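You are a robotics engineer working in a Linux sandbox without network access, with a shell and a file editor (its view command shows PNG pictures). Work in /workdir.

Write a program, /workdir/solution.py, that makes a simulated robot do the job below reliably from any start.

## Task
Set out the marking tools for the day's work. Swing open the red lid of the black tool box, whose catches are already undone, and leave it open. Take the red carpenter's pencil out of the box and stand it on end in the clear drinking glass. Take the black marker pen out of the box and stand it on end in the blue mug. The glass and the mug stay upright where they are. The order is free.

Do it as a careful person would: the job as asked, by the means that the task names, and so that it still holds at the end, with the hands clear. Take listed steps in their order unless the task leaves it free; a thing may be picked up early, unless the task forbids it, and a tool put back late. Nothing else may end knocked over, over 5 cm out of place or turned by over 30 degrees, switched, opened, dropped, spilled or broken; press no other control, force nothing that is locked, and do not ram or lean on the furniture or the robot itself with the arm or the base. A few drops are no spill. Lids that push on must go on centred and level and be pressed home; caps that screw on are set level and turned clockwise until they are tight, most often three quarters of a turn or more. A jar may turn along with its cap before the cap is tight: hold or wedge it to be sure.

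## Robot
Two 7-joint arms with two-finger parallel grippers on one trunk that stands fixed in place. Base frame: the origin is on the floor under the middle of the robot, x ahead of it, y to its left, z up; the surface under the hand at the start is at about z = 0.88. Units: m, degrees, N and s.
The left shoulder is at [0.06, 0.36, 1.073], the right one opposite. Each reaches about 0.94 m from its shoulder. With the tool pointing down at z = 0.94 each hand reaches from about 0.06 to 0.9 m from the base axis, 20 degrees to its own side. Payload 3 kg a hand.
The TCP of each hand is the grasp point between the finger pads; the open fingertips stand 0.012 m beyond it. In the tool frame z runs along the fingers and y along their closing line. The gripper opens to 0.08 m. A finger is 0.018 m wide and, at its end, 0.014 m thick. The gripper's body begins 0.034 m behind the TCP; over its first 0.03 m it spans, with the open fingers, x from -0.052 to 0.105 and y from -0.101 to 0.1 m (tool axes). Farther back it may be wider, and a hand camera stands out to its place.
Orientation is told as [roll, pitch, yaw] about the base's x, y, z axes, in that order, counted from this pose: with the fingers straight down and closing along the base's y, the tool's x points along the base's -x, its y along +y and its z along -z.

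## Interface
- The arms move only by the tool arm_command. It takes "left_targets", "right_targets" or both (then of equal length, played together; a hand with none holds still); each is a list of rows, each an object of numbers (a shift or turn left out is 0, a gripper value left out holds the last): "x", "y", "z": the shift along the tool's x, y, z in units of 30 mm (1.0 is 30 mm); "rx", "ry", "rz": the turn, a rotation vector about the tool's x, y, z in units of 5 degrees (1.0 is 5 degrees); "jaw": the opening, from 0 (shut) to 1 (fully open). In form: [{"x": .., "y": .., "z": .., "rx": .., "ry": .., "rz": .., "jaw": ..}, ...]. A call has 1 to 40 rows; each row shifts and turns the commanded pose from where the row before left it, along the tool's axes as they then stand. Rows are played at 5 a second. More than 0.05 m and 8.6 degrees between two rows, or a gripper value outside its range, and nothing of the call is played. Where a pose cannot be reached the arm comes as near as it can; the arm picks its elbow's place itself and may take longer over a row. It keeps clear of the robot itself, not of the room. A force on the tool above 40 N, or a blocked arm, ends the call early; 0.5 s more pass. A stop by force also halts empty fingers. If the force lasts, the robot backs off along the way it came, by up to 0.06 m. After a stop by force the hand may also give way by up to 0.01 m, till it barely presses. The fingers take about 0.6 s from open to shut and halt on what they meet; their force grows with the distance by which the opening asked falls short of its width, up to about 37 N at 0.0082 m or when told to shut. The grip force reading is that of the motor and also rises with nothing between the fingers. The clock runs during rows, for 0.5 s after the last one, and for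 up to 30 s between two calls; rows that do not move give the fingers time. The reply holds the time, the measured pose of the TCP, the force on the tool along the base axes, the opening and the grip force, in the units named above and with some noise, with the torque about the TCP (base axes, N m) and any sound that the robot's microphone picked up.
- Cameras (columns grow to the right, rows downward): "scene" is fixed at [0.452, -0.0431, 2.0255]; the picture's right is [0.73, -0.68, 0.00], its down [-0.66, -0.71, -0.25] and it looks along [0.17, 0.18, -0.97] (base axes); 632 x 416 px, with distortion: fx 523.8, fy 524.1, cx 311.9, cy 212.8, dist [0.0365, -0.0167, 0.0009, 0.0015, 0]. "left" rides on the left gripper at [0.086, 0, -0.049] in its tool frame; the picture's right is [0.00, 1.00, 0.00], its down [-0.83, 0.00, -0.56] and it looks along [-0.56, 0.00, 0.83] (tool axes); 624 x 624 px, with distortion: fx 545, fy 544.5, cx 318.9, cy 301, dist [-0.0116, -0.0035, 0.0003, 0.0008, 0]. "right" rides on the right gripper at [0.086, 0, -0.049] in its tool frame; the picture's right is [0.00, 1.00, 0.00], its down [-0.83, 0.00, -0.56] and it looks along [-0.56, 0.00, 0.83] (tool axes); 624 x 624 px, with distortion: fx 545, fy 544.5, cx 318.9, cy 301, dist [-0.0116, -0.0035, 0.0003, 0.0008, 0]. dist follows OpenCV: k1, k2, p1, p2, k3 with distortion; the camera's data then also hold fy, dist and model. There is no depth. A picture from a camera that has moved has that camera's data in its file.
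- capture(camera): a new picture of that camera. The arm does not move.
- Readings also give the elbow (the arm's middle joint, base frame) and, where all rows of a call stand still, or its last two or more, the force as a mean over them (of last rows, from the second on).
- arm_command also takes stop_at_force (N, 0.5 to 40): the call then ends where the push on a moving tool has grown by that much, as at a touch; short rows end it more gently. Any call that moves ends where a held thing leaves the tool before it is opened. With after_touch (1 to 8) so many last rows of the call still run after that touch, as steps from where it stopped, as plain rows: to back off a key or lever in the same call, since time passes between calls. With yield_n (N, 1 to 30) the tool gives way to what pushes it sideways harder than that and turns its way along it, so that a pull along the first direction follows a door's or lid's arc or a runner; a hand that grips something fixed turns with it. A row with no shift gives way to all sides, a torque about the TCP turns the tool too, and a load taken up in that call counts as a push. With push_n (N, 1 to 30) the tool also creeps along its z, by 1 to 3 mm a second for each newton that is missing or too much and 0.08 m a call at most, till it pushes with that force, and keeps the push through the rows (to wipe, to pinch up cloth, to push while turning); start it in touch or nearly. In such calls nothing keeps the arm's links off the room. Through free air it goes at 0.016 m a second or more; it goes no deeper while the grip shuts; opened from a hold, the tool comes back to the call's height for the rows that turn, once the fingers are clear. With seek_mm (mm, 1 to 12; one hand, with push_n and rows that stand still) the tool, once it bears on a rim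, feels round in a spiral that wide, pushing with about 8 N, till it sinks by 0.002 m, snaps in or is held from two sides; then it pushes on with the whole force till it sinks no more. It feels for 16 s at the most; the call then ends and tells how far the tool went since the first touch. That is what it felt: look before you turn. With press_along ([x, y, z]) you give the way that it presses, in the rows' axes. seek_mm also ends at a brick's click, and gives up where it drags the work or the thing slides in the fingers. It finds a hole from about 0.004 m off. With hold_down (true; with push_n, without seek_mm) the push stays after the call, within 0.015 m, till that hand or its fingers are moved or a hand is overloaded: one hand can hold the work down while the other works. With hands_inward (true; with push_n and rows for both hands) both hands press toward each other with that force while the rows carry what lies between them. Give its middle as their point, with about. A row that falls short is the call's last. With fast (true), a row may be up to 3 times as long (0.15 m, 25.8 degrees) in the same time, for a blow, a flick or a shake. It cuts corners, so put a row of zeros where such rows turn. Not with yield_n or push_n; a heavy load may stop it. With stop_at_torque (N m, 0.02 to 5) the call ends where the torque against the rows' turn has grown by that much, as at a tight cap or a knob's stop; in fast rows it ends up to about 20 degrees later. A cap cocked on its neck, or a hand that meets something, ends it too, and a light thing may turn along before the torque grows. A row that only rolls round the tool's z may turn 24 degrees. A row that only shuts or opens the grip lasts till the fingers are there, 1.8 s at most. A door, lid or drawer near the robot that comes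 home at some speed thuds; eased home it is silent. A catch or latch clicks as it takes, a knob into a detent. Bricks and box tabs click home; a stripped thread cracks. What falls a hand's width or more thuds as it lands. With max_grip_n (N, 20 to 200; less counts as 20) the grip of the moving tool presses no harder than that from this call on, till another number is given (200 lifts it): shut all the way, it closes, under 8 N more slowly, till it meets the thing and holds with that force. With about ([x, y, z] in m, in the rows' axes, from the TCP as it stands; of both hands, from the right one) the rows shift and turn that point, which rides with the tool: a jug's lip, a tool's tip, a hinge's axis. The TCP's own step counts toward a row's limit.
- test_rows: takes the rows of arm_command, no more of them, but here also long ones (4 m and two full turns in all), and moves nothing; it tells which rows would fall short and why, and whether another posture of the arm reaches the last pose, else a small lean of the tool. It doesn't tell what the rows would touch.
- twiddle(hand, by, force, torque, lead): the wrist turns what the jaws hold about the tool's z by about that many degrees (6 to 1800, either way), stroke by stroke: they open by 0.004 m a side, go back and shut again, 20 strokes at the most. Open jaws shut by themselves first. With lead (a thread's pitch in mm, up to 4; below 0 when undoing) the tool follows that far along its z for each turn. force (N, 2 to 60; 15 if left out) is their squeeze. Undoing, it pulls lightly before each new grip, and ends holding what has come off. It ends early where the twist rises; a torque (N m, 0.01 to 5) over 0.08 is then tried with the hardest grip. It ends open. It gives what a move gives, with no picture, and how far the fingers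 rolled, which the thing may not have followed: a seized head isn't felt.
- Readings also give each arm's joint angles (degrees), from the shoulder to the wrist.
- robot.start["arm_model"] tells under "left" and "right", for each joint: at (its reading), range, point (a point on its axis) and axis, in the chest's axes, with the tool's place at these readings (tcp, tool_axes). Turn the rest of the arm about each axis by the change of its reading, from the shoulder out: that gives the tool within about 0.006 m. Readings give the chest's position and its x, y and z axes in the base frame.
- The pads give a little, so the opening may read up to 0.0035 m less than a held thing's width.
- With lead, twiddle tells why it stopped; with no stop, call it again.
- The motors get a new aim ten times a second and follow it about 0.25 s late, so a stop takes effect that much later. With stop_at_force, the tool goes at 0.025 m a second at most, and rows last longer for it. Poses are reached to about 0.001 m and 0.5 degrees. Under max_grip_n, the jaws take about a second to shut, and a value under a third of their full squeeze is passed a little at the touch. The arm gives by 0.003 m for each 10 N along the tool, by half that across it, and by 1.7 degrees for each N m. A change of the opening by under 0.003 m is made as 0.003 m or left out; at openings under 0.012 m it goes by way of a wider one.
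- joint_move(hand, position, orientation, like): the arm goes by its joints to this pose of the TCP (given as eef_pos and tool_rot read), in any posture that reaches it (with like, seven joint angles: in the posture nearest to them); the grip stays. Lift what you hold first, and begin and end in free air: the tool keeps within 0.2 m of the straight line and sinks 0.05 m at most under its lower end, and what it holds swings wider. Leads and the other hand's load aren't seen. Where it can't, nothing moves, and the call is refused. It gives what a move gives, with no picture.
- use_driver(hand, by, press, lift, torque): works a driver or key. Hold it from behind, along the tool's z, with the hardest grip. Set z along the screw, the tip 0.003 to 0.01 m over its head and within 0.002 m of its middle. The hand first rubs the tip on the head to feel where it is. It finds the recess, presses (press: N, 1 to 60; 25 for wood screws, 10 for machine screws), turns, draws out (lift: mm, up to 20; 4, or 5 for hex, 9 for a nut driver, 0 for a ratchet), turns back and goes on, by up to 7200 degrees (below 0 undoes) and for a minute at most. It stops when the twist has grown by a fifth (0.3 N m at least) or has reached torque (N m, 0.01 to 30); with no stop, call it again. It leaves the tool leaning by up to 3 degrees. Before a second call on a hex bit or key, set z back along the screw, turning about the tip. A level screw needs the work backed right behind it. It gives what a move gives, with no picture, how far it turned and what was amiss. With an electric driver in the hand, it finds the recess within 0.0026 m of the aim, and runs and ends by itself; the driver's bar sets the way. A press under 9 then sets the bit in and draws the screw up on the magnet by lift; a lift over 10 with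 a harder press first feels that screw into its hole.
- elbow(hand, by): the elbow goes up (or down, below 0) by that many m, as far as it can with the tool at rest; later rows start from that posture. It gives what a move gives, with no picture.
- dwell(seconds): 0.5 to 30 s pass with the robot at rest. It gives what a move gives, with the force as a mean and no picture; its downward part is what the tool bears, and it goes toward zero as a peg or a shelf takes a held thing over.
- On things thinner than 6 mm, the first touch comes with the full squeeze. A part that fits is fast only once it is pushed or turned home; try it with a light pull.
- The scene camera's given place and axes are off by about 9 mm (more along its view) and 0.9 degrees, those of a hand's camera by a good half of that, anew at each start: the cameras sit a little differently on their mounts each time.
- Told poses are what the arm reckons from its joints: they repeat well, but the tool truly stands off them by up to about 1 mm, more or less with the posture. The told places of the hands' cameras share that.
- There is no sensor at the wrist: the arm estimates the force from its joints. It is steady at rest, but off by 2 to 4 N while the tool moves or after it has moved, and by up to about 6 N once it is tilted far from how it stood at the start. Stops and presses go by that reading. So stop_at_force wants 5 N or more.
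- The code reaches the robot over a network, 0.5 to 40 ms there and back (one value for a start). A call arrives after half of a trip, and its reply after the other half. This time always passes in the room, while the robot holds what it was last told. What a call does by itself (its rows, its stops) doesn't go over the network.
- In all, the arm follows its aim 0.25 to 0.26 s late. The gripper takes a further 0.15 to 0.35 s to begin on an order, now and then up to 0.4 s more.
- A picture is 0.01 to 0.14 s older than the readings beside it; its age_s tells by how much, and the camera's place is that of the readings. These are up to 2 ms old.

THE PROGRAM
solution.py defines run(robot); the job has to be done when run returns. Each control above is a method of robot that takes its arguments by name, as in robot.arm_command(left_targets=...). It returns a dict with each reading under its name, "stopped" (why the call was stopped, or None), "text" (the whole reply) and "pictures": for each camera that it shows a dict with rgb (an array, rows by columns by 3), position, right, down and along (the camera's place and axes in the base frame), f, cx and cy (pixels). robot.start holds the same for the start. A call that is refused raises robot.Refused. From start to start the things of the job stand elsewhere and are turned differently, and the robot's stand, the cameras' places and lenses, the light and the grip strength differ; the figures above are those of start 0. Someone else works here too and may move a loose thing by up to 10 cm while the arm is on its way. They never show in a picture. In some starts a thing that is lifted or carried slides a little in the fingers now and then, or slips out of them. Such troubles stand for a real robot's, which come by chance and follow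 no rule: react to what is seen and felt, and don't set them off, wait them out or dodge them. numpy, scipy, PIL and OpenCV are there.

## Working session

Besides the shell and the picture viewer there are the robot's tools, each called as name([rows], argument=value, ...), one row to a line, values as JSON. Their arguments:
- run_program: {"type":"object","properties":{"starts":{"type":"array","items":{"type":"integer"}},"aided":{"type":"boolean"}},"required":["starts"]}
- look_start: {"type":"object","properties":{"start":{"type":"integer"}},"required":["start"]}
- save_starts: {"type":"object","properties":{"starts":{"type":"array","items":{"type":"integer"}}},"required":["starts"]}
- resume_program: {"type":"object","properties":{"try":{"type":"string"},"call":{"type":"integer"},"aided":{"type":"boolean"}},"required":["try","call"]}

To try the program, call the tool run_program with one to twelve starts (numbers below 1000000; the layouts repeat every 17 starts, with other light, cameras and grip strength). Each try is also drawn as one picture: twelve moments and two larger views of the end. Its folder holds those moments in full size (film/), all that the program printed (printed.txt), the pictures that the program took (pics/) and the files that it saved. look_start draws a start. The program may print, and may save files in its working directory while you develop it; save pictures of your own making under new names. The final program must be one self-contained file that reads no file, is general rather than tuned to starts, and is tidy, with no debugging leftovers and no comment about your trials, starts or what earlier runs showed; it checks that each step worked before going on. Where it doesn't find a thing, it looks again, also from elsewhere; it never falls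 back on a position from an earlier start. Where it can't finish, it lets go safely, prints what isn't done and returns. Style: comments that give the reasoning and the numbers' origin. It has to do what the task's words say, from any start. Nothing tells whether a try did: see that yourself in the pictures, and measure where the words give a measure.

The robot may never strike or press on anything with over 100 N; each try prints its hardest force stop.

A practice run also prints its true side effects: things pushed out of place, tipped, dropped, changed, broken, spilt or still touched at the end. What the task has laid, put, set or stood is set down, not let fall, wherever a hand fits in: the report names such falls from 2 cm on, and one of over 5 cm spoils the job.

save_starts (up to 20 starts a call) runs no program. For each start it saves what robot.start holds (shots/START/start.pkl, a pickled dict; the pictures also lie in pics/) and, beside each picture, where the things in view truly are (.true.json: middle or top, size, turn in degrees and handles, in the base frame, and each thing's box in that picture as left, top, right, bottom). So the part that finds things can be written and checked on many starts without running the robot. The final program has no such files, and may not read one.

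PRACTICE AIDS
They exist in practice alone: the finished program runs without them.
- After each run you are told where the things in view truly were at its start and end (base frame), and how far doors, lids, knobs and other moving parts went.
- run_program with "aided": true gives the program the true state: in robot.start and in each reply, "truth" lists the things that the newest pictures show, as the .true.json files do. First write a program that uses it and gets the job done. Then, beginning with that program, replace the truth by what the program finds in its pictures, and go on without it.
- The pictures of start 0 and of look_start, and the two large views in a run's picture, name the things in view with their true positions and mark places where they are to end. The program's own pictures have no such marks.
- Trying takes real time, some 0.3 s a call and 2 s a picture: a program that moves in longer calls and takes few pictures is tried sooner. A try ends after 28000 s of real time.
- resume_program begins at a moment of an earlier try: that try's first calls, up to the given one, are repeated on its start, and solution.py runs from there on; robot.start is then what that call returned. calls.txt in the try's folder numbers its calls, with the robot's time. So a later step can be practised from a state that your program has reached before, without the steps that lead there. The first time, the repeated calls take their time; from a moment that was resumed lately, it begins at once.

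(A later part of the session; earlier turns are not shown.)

```bash
cd /workdir; ls; ls dev runs; cat dev/base.py; cat dev/vis.py; cat dev/data.py; cat dev/mont.py
```

```text
dev
pics
runs
shots
solution.py
start0
view
dev:
base.py
data.py
devcal.pkl
devcal.py
e1.py
e2.py
e3.py
e4.py
e5.py
e6.py
fing.pkl
kin.py
mont.py
t1.py
t2.py
t3.py
v1.py
vis.py

runs:
002_start0
003_start0
004_start0
005_start12
005_start16
006_start0
006_start1
006_start2
006_start3
006_start4
006_start5
006_start6
006_start7
007_start12
008_start12
009_start12
import numpy as np, cv2, pickle
from scipy.spatial.transform import Rotation as Rot

R_DOWN = np.diag([-1.0, 1.0, -1.0])
def rpy_to_R(rpy): return Rot.from_euler('xyz', rpy, degrees=True).as_matrix() @ R_DOWN
def R_to_rpy(R): return Rot.from_matrix(R @ R_DOWN.T).as_euler('xyz', degrees=True)
def unit(v): v=np.asarray(v,float); return v/np.linalg.norm(v)
def frame(z, xhint):
    z=unit(z); x=unit(np.asarray(xhint,float)-z*np.dot(xhint,z)); return np.column_stack([x,np.cross(z,x),z])

class Bot:
    def __init__(s, robot):
        s.r=robot; s.last=robot.start; s.n=0
    def pose(s,h): return np.array(s.last[h+'_eef_pos']), rpy_to_R(s.last[h+'_tool_rot'])
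    def rows(s,p,R,ways,step=0.04,turn=7.0):
        out=[]
        for w in ways:
            q,Q=w[0],w[1]; jaw=w[2] if len(w)>2 else None
            rv=Rot.from_matrix(R.T@Q).as_rotvec()
            n=max(1,int(np.ceil(max(np.linalg.norm(q-p)/step,np.degrees(np.linalg.norm(rv))/turn))))
            d=(q-p)/n; dR=Rot.from_rotvec(rv/n).as_matrix()
            for i in range(n):
                t=R.T@d/0.03; r=np.degrees(rv/n)/5
                row=dict(x=t[0],y=t[1],z=t[2],rx=r[0],ry=r[1],rz=r[2])
                if jaw is not None: row['jaw']=jaw
                out.append({k:float(v) for k,v in row.items()}); R=R@dR
            p=q
        return out
    def move(s,h,ways,step=0.04,turn=7.0,**kw):
        p,R=s.pose(h); rows=s.rows(p,R,ways,step,turn)
        for i in range(0,len(rows),40):
            s.last=s.r.arm_command(**{h+'_targets':rows[i:i+40]},**kw)
            if s.last['stopped']: break
        p,R=s.pose(h)
        print(h,'at',p,np.round(R_to_rpy(R),1),'err',np.round(p-ways[-1][0],4),round(np.degrees(Rot.from_matrix(R.T@ways[-1][1]).magnitude()),1),'F',s.last[h+'_wrist_force'],'w',s.last[h+'_width'],'q',s.last[h+'_joint angles'],'stop',s.last['stopped'],'pics',list(s.last.get('pictures',{})))
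        return s.last
    def jm(s,h,p,R,like=None):
        kw={} if like is None else dict(like=[float(v) for v in like])
        s.last=s.r.joint_move(hand=h,position=[float(v) for v in p],orientation=[float(v) for v in R_to_rpy(R)],**kw)
        print('jm',h,s.last[h+'_eef_pos'],s.last[h+'_tool_rot'],s.last[h+'_joint angles'],s.last['stopped'])
    def jaw(s,h,j,**kw):
        s.last=s.r.arm_command(**{h+'_targets':[{'jaw':j}]},**kw)
        print('jaw',h,s.last[h+'_width'],s.last[h+'_grasp_force'],s.last[h+'_wrist_force'],s.last['stopped'])
    def snap(s,c):
        r=s.r.capture(camera=c); return r
def thing(rep,name):
    tr=rep['truth']
    if isinstance(tr,dict): tr=tr.get('things',tr)
    for t in tr:
        if t['name']==name: return t
import numpy as np, cv2, json
def load(path):
    c=json.load(open(path.replace('.png','.json'))); c['rgb']=cv2.imread(path)[:,:,::-1].copy()
    for k in ('position','right','down','along','dist'): c[k]=np.array(c[k],float)
    return c
def K(c): return np.array([[c['f'],0,c['cx']],[0,c['fy'],c['cy']],[0,0,1]])
def ray(c,uv):
    n=cv2.undistortPoints(np.array(uv,float).reshape(-1,1,2),K(c),c['dist']).reshape(-1,2)
    d=n[:,:1]*c['right']+n[:,1:]*c['down']+c['along']; return d/np.linalg.norm(d,axis=1,keepdims=True)
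def onz(c,uv,z):
    d=ray(c,uv); return c['position']+d*((z-c['position'][2])/d[:,2:])
def proj(c,P):
    P=np.atleast_2d(P)-c['position']; Q=np.stack([P@c['right'],P@c['down'],P@c['along']],1)
    return cv2.projectPoints(Q,np.zeros(3),np.zeros(3),K(c),c['dist'])[0].reshape(-1,2)
def tri(obs):
    A=np.zeros((3,3));b=np.zeros(3)
    for c,uv in obs:
        d=ray(c,uv)[0];M=np.eye(3)-np.outer(d,d);A+=M;b+=M@c['position']
    P=np.linalg.solve(A,b); return P,[np.round(proj(c,P)[0]-uv,1) for c,uv in obs]
import pickle,glob,re
def surveys():
    out={}
    for f in sorted(glob.glob('/workdir/runs/00[56]_start*/survey.pkl')):
        out[int(re.search(r'start(\d+)',f).group(1))]=pickle.load(open(f,'rb'))
    return dict(sorted(out.items()))
import sys,glob,cv2,numpy as np,os
# mont.py out size cols files...
out,size,cols=sys.argv[1],int(sys.argv[2]),int(sys.argv[3]); ims=[]
for f in sys.argv[4:]:
    im=cv2.imread(f); s=size/max(im.shape[:2]); im=cv2.resize(im,None,fx=s,fy=s,interpolation=cv2.INTER_AREA if s<1 else cv2.INTER_CUBIC)
    t=np.zeros((size,size,3),np.uint8); t[:im.shape[0],:im.shape[1]]=im[:size,:size]
    cv2.putText(t,f.replace('runs/','').replace('/pics','').replace('.png','')[-28:],(4,14),0,0.45,(0,255,0),1); ims.append(t)
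while len(ims)%cols: ims.append(np.zeros_like(ims[0]))
cv2.imwrite(out,np.vstack([np.hstack(ims[i:i+cols]) for i in range(0,len(ims),cols)]))
```

```bash
cd /workdir; cat dev/v1.py; cat dev/t3.py; cat dev/e4.py; cat dev/e5.py; cat dev/e6.py; cat dev/kin.py; nproc
```

```text
import cv2
import numpy as np
from scipy.optimize import minimize
from scipy.spatial.transform import Rotation

UP = np.array([0.0, 0.0, 1.0])
BENCH = 0.88
FINGER = dict(x=0.009, tip=0.0095, pad=0.0083, outer=0.0132)
LID = dict(hx=0.104, hy=0.2, h=0.046, corner=0.014, fillet=0.008, n0=0.0)
HINGE = np.array([0.106, 0, 0.124])

def about(axis, degrees):
    return Rotation.from_rotvec(np.multiply(axis, degrees), degrees=True).as_matrix()

class View:
    def __init__(self, picture, shift=0.0):
        self.picture = picture
        self.origin = picture['position'] + shift
        self.axes = np.column_stack([picture[k] for k in ('right', 'down', 'along')])
        r, g, b = cv2.split(cv2.GaussianBlur(picture['rgb'].astype(np.float32), (0, 0), 0.7))
        self.red = np.clip(np.minimum(r - g, r - 2 * g + b) / (r + 20), 0, 0.4) / 0.4
        self.blue = (b - r) / (np.maximum(b, r) + 20)
        self.dark = -np.log((r + g + b) / 3 + 10)
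        self.white = np.log(b + 10)
        self.clear = np.ones(r.shape, np.uint8)

    def pixels(self, points):
        p = self.picture
        q = (points - self.origin) @ self.axes
        depth = np.maximum(q[..., 2], 1e-3)
        x, y = np.clip(q[..., 0] / depth, -1.5, 1.5), np.clip(q[..., 1] / depth, -1.5, 1.5)
        k1, k2, p1, p2, k3 = p.get('dist', np.zeros(5))
        s = x * x + y * y
        k = 1 + s * (k1 + s * (k2 + s * k3))
        u = p['cx'] + p['f'] * (x * k + 2 * p1 * x * y + p2 * (s + 2 * x * x))
        v = p['cy'] + p.get('fy', p['f']) * (y * k + 2 * p2 * x * y + p1 * (s + 2 * y * y))
        return np.stack([u, v], -1)

    def read(self, layer, pixels):
        m = np.atleast_3d(pixels).astype(np.float32) if pixels.ndim == 3 else pixels[None].astype(np.float32)
        layer = np.where(self.clear, layer, np.float32(np.nan))
        return cv2.remap(layer, m, None, cv2.INTER_LINEAR, borderValue=np.nan).reshape(pixels.shape[:-1])

    def flat(self, layer, centre, a, b, half, step):
        i, j = (np.arange(-round(h / step), round(h / step) + 1) * step for h in half)
        points = centre + i[:, None, None] * a + j[None, :, None] * b
        return self.read(layer, self.pixels(points)), points

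def camera_shift(picture, p, R):
    view = View(picture); F = FINGER; step = 0.0001
    image, pts = view.flat(view.white, p + R @ [F['x'], 0, 0.010], -R[:, 2], R[:, 1], (0.028, 0.03), step)
    seen = np.isfinite(image)
    image = np.nan_to_num(image, nan=float(np.nanmean(image)))
    best = (-1,)
    for s in np.arange(0.84, 1.2, 0.004):
        z, y = np.meshgrid(np.arange(-20, 101) * step / s, np.abs(np.arange(-170, 171)) * step / s, indexing='ij')
        soft = lambda d: np.clip(d / 0.0003 + 0.5, 0, 1)
        t = soft(z) * soft(y - F['pad']) * (1 - 0.0 * y) * soft(F['outer'] - y)
        t = (t - 0.6 * soft(z) * soft(F['pad'] - y)).astype(np.float32)
        m = cv2.matchTemplate(image, t, cv2.TM_CCOEFF_NORMED)
        _, score, _, (j, i) = cv2.minMaxLoc(m)
        if score > best[0]: best = (score, s, pts[i + 20, j + 170])
    score, s, tip = best
    true_tip = p + R @ [F['x'], 0, F['tip']]
    return true_tip - (tip - view.origin) / s - view.origin, score

def lid_points(box, angle):
    L = LID; pts = []
    for t in np.radians([-1, 0, 30, 60, 90]):
        inset = L['fillet'] * (1 - np.cos(t)); z = L['n0'] if t < 0 else L['h'] - L['fillet'] * (1 - np.sin(t))
        for a in np.radians(np.arange(7.5, 360, 15)):
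            c = np.array([np.cos(a), np.sin(a)])
            pts.append([*(np.sign(c) * (np.array([L['hx'], L['hy']]) - L['corner']) + c * (L['corner'] - inset)), z])
    pts = (np.array(pts) - [HINGE[0], 0, 0]) @ about([0, 1, 0], angle).T + HINGE
    return pts @ about(UP, box[2]).T + [box[0], box[1], BENCH]

def outline_score(view, layer, pts, gap):
    hull = cv2.convexHull(view.pixels(pts).astype(np.float32))[:, 0].astype(float)
    hull = np.vstack([hull, hull[:1]]); d = np.diff(hull, axis=0); n = np.hypot(*d.T); s = np.r_[0, np.cumsum(n)]
    t = np.linspace(0, s[-1], 400, endpoint=False); k = np.searchsorted(s, t, 'right') - 1
    e = d[k] / n[k, None]; q = hull[k] + e * (t - s[k])[:, None]; out = np.stack([e[:, 1], -e[:, 0]], 1)
    return view.read(layer, q - gap * out) - view.read(layer, q + gap * out)

def fit_lid(views, guess, angle):
    x = np.array(guess, float); scale = np.array([0.001, 0.001, 0.3])
    for blur in (12, 4, 1.2):
        layers = [cv2.GaussianBlur(v.red, (0, 0), blur) for v in views]
        f = lambda d: -np.nansum([outline_score(v, l, lid_points(x + d * scale, angle), blur) for v, l in zip(views, layers)])
        r = minimize(f, np.zeros(3), method='Nelder-Mead', options=dict(initial_simplex=np.vstack([np.zeros(3), np.eye(3) * blur]), xatol=0.05, fatol=1))
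        x = x + r.x * scale
    c = np.concatenate([outline_score(v, v.red, lid_points(x, angle), 4) for v in views])
    return x, np.nanmean(c > 0.4), np.isfinite(c).mean()
from v1 import *; from data import *; from base import rpy_to_R; import time
np.set_printoptions(precision=1,suppress=True,linewidth=200)
C=pickle.load(open('devcal.pkl','rb')); out={}
for k,s in surveys().items():
    for h in('left','right'):
        res=[]
        for e in s['log']:
            if e['cam']!=h or e['tag'] not in('side','side2','inside2'): continue
            p=np.array(e['state'][h+'_eef_pos']); R=rpy_to_R(e['state'][h+'_tool_rot']); t=time.time()
            d,sc=camera_shift(e['pic'],p,R); A=View(e['pic']).axes
            res.append(f'{A.T@d*1000} {sc:.2f}')
            if e['tag']=='side2': out[k,h]=A.T@d
        print(k,h,*res,'| BA',C[k,h][:3]*1000,round(time.time()-t,1))
print(np.mean(list(out.values()),0)*1000,np.std(list(out.values()),0)*1000)
pickle.dump(out,open('fing.pkl','wb'))
def run(robot):
    import json
    b=Bot(robot); log=[]
    def snap(c,tag):
        r=robot.capture(camera=c); p=r['pictures'][c]
        log.append(dict(tag=tag,cam=c,pic=p,truth=r['truth'],state={k:v for k,v in b.last.items() if k not in('pictures','truth')})); return r
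    lid=thing(robot.start,'tool box lid'); H=np.array(lid['pivot'])
    def tool(pitch,yaw=0):
        a=np.radians(pitch);y=np.radians(yaw)
        return frame([np.cos(a)*np.cos(y),np.cos(a)*np.sin(y),-np.sin(a)],[np.sin(a)*np.cos(y),np.sin(a)*np.sin(y),np.cos(a)])
    def lidpt(th,r,n,dy=0):
        t=np.radians(th); return H+r*np.array([-np.cos(t),0,np.sin(t)])+n*np.array([np.sin(t),0,np.cos(t)])+[0,dy,0]
    def corner(P,R): return (P-R@[0.009,0,0.012],R)
    h='left' if H[1]>=0 else 'right'; o='right' if h=='left' else 'left'
    b.last=robot.arm_command(left_targets=[{'jaw':0}],right_targets=[{'jaw':0}])
    for a,s in (('left',1),('right',-1)):
        b.jm(a,[0.53,s*0.36,1.28],tool(50),[0,-20,0,120,0,50,-170])
        snap(a,'side')
    for a,s in (('left',1),('right',-1)):
        b.move(a,[(np.array([0.5,s*0.42,1.2]),tool(40,-s*15))])
        snap(a,'side2')
        b.move(a,[(np.array([0.53,s*0.36,1.28]),tool(50))])
    snap('scene','closed')
    R=tool(25)
    b.move(h,[(lidpt(0,0.30,0.22),tool(50))])
    snap(h,'front')
    b.move(h,[corner(lidpt(0,0.27,0.05),tool(30))])
    snap(h,'tab')
    b.move(h,[corner(lidpt(0,0.25,-0.008),R)])
    b.move(h,[corner(lidpt(0,0.2125,-0.008),R)],step=0.01)
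    b.move(h,[corner(lidpt(t,0.2125,0.0),tool(25-t*0.15)) for t in range(0,70,3)])
    b.move(h,[corner(lidpt(t,0.2125,0.0),tool(15)) for t in range(70,80,1)])
    print(b.last['text'])
    b.last=robot.dwell(seconds=1.0); print([l for l in b.last['text'].split('\n') if not l.startswith(('left','right','chest'))])
    b.move(h,[(lidpt(0,0.19,0.22),tool(50))])
    snap(h,'inside')
    b.move(h,[(lidpt(0,0.17,0.13),tool(65))])
    r=snap(h,'inside2')
    b.move(h,[(np.array([0.53,(1 if h=='left' else -1)*0.36,1.28]),tool(50))])
    snap('scene','open')
    b.move(o,[(lidpt(0,0.22,0.22),tool(48))])
    snap(o,'inside')
    pickle.dump(dict(start=robot.start,log=log),open('survey.pkl','wb'))
    for n in ('carpenter pencil','marker pen','tool box'): print(thing(r,n))
def run(robot):
    b=Bot(robot)
    def tool(pitch,yaw=0):
        a=np.radians(pitch);y=np.radians(yaw)
        return frame([np.cos(a)*np.cos(y),np.cos(a)*np.sin(y),-np.sin(a)],[np.sin(a)*np.cos(y),np.sin(a)*np.sin(y),np.cos(a)])
    known={}
    def T(n):
        for t in b.last['truth']: known[t['name']]=t
        return known.get(n)
    def snap(c):
        r=b.snap(c); b.last['truth']=r['truth']; T('')
    def show(n):
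        t=T(n); print('   ',n,t['centre'],t['yaw'],t['tilt'])
    snap('scene')
    park={h:(np.array([0.53,s*0.36,1.28]),tool(50)) for h,s in(('left',1),('right',-1))}
    for name,cup,g,r,s,short,L in (('carpenter pencil','tumbler','right','left',-1,0.075,0.15),('marker pen','mug','left','right',1,0.06,0.12)):
        b.move(r,[park[r]])
        c=np.array(T(name)['centre']); box=np.array(T('tool box lid')['pivot'])-[0.106,0,0]
        R=tool(80); p=np.array([box[0]-0.015,c[1],0.8985])
        b.jaw(g,0.5)
        b.move(g,[(p+[-0.04,0,0.22],tool(65)),(p+[0,0,0.13],R)])
        snap(g)
        b.move(g,[(p+[0,0,0.012],R)],step=0.015,stop_at_force=12)
        snap(g); snap('scene')
        b.move(g,[(p+[0,0,-0.006],R)],step=0.002,stop_at_force=7)
        q,_=b.pose(g); q=q+[0,0,0.001]
        b.move(g,[(q,R)])
        b.jaw(g,0); show(name)
        # pen in the giver's frame
        d=R.T@[-1,0,0]; end=R.T@(c+[-short,0,0]-q)
        b.move(g,[(q+[0,0,0.14],R)],step=0.02); show(name); snap(g)
        G=frame([0,-s*0.707,-0.707],[0,s,0]); gp=np.array([box[0]-0.06,box[1]*0.5+s*0.02,1.13])
        b.move(g,[(gp+[0,0,0.02],R),(gp,G)]); show(name); snap(g)
        E=gp+G@end; D=G@d; Q=frame(-D,[1,0,0])
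        b.jaw(r,0.4)
        b.move(r,[(E+D*0.12,Q),(E+D*0.05,Q)]); snap(r); snap('scene')
        ov=0.012 if name.startswith('carp') else 0.018
        b.move(r,[(E-D*ov,Q)],step=0.004,stop_at_force=8); snap(r); snap(g); show(name)
        b.jaw(r,0); b.jaw(g,0.45); show(name)
        b.move(g,[(gp-G[:,2]*0.06,G)],step=0.02); snap(r); snap(g); show(name)
        b.move(g,[park[g]])
        snap('scene')
        cc=np.array(T('tumbler')['centre']) if cup=='tumbler' else None
        if cc is None:
            m=T('mug'); a=np.radians(m['yaw']); cc=np.array(m['centre'])-0.019*np.array([np.cos(a),np.sin(a),0])
        az=np.degrees(np.arctan2(cc[1]+s*0.36,cc[0]-0.06))+s*15
        Q=tool(77,az); foot=np.array([cc[0],cc[1],0.895]); tcp=foot-Q[:,2]*(L-ov)
        b.move(r,[(tcp+[0,0,0.13],Q)]); snap(r); show(name)
        b.move(r,[(tcp+[0,0,0.015],Q)],step=0.015); snap(r)
        b.move(r,[(tcp+[0,0,-0.015],Q)],step=0.002,stop_at_force=6); show(name)
        q,_=b.pose(r); b.move(r,[(q+[0,0,0.001],Q)])
        b.jaw(r,0.3); show(name); b.last=robot.dwell(seconds=1); show(name); snap(r)
        b.move(r,[(q-Q[:,2]*0.07,Q)],step=0.015); show(name); snap(r)
        b.move(r,[park[r]]); show(name)
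def run(robot):
    b=Bot(robot)
    lid=thing(robot.start,'tool box lid'); H=np.array(lid['pivot'])
    def tool(pitch,yaw=0):
        a=np.radians(pitch);y=np.radians(yaw)
        return frame([np.cos(a)*np.cos(y),np.cos(a)*np.sin(y),-np.sin(a)],[np.sin(a)*np.cos(y),np.sin(a)*np.sin(y),np.cos(a)])
    def lidpt(th,r,n,dy=0):
        t=np.radians(th); return H+r*np.array([-np.cos(t),0,np.sin(t)])+n*np.array([np.sin(t),0,np.cos(t)])+[0,dy,0]
    C=np.array([-0.002,0,0.006])
    def at(th,r,pitch): R=tool(pitch); return (lidpt(th,r,0.005,0.112)-R@C,R)
    h='left'
    b.jaw(h,0.65)
    b.move(h,[at(0,0.26,18)]); b.snap(h)
    b.move(h,[at(0,0.225,18)],step=0.01)
    b.move(h,[at(0,0.212,18)],step=0.002,stop_at_force=5)
    p,R=b.pose(h); r0=H[0]-(p+R@C)[0]; print('r at touch',r0)
    r=r0+0.001
    b.move(h,[at(0,r,18)])
    b.jaw(h,0,max_grip_n=20); b.snap(h)
    for t0 in range(0,105,15):
        b.move(h,[at(t,r,18-8*t/105) for t in np.arange(t0+3,t0+16,3)])
        x=b.snap(h); l=thing(x,'tool box lid'); print(t0+15,l['now'],l['pivot'],b.last[h+'_grasp_force'],b.last[h+'_moment'])
    b.jaw(h,0.65)
    p,R=b.pose(h); b.move(h,[(p-R[:,2]*0.06,R)]); b.snap(h)
import numpy as np
from scipy.spatial.transform import Rotation as Rot
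def rod(a,t):
    K=np.array([[0,-a[2],a[1]],[a[2],0,-a[0]],[-a[1],a[0],0]]); return np.eye(3)+np.sin(t)*K+(1-np.cos(t))*K@K
class Kin:
    def __init__(s,start,h):
        m=start['arm_model'][h]; c=np.array(start['chest position'])
        s.at=np.radians(m['at']); s.lim=np.radians(m['range']); s.pt=np.array(m['point'])+c; s.ax=np.array(m['axis']); s.ax/=np.linalg.norm(s.ax,axis=1,keepdims=True)
        s.tcp=np.array(m['tcp'])+c; s.R=np.array(m['tool_axes']).T
    def fk(s,q):
        R=np.eye(3);t=np.zeros(3);P=[];A=[]
        for i in range(7):
            p=R@s.pt[i]+t;a=R@s.ax[i];P.append(p);A.append(a)
            D=rod(a,q[i]-s.at[i]);R=D@R;t=D@(t-p)+p
        return R@s.tcp+t,R@s.R,np.array(P),np.array(A)
    def ik(s,p,R,q0,it=100,margin=np.radians(3)):
        q=np.array(q0,float)
        for _ in range(it):
            x,X,P,A=s.fk(q)
            e=np.r_[p-x,0.3*Rot.from_matrix(R@X.T).as_rotvec()]
            if np.linalg.norm(e)<2e-4: return q,True
            J=np.vstack([np.cross(A,x-P).T,0.3*A.T])
            free=np.ones(7,bool)
            for _ in range(3):
                Jf=J*free; d=Jf.T@np.linalg.solve(Jf@Jf.T+1e-4*np.eye(6),e)
                d*=min(1,0.3/np.abs(d).max())
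                bad=((q+d<s.lim[:,0]+margin)&(d<0)|(q+d>s.lim[:,1]-margin)&(d>0))&free
                if not bad.any():break
                free&=~bad
            q=np.clip(q+d,s.lim[:,0]+margin,s.lim[:,1]-margin)
        return q,False
2
```

```bash
cd /workdir; ls runs/006_start0/pics | head -40; ls runs/008_start12/pics | grep png | tr '\n' ' '; python3 dev/mont.py view/a.png 500 4 $(ls runs/006_start0/pics/*.png | head -12)
```

```text
000_left.json
000_left.png
000_right.json
000_right.png
000_scene.json
000_scene.png
004_left.json
004_left.png
007_right.json
007_right.png
009_left.json
009_left.png
013_right.json
013_right.png
015_scene.json
015_scene.png
017_left.json
017_left.png
019_left.json
019_left.png
029_left.json
029_left.png
031_left.json
031_left.png
033_scene.json
033_scene.png
035_right.json
035_right.png
034_scene.png 035_scene.png 040_right.png 043_right.png 044_scene.png 050_right.png 052_right.png 056_left.png 057_scene.png 059_left.png 060_right.png 065_left.png 066_right.png 069_scene.png 071_left.png 074_left.png 080_left.png 082_left.png 088_left.png 091_left.png 092_scene.png 098_left.png 100_left.png 104_right.png 105_scene.png 107_right.png 108_left.png 113_right.png 114_left.png 116_scene.png 118_right.png 120_right.png 127_right.png 129_right.png 
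```

View /workdir/view/a.png

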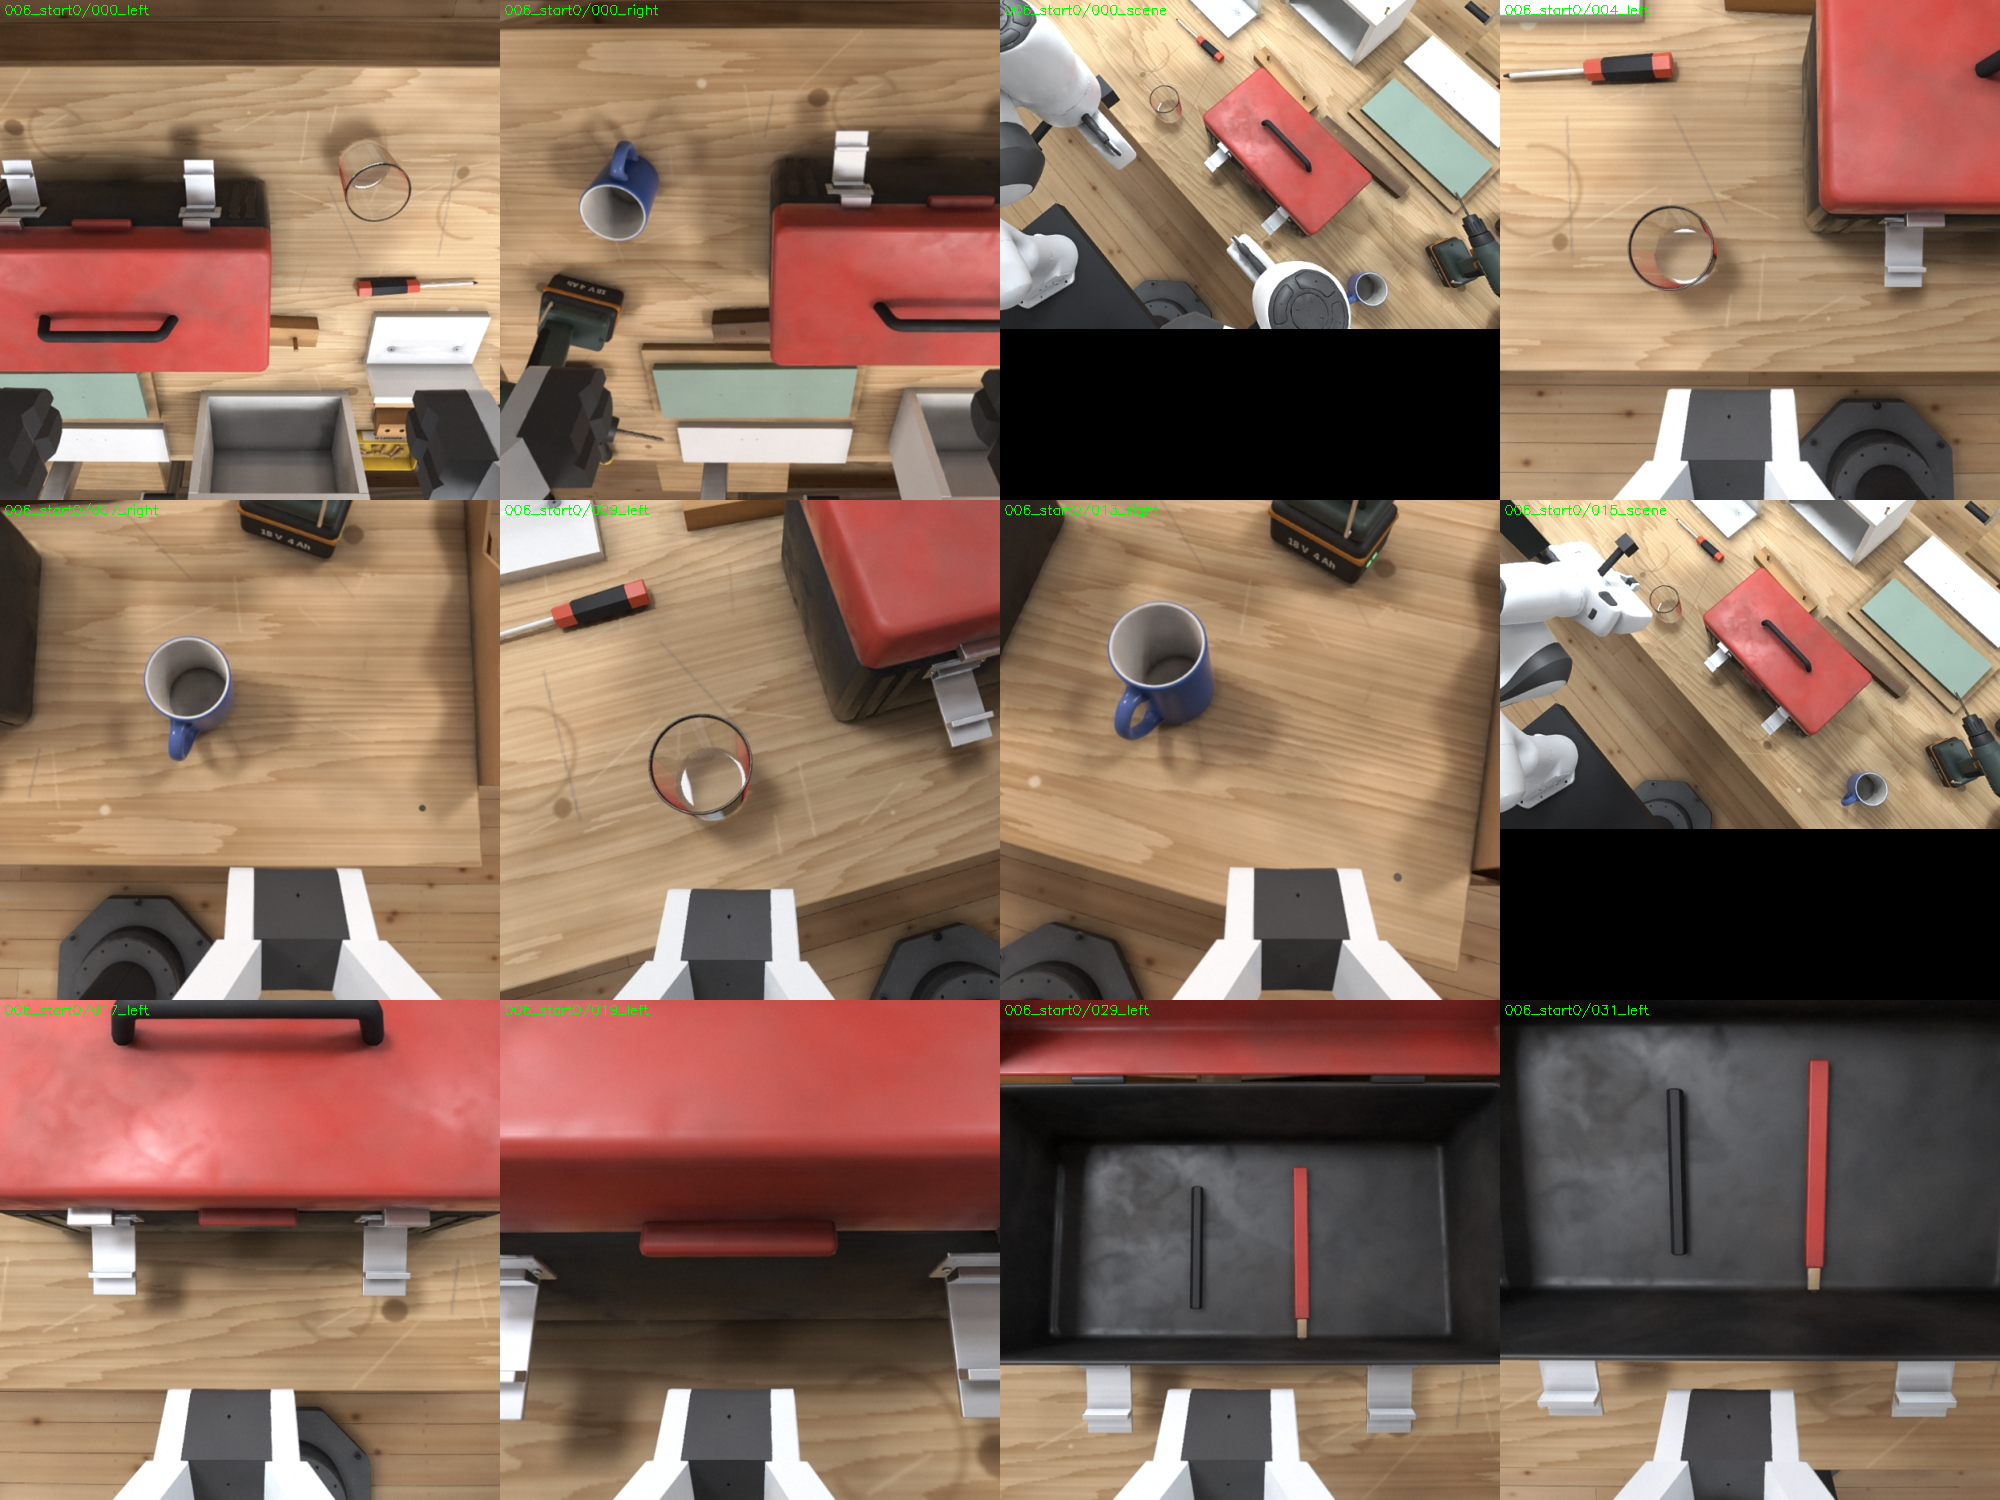

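```bash
cd /workdir; python3 dev/mont.py view/a.png 400 5 $(ls runs/008_start12/pics/*.png | grep -v scene | head -20)
```

```text
(no output)
```

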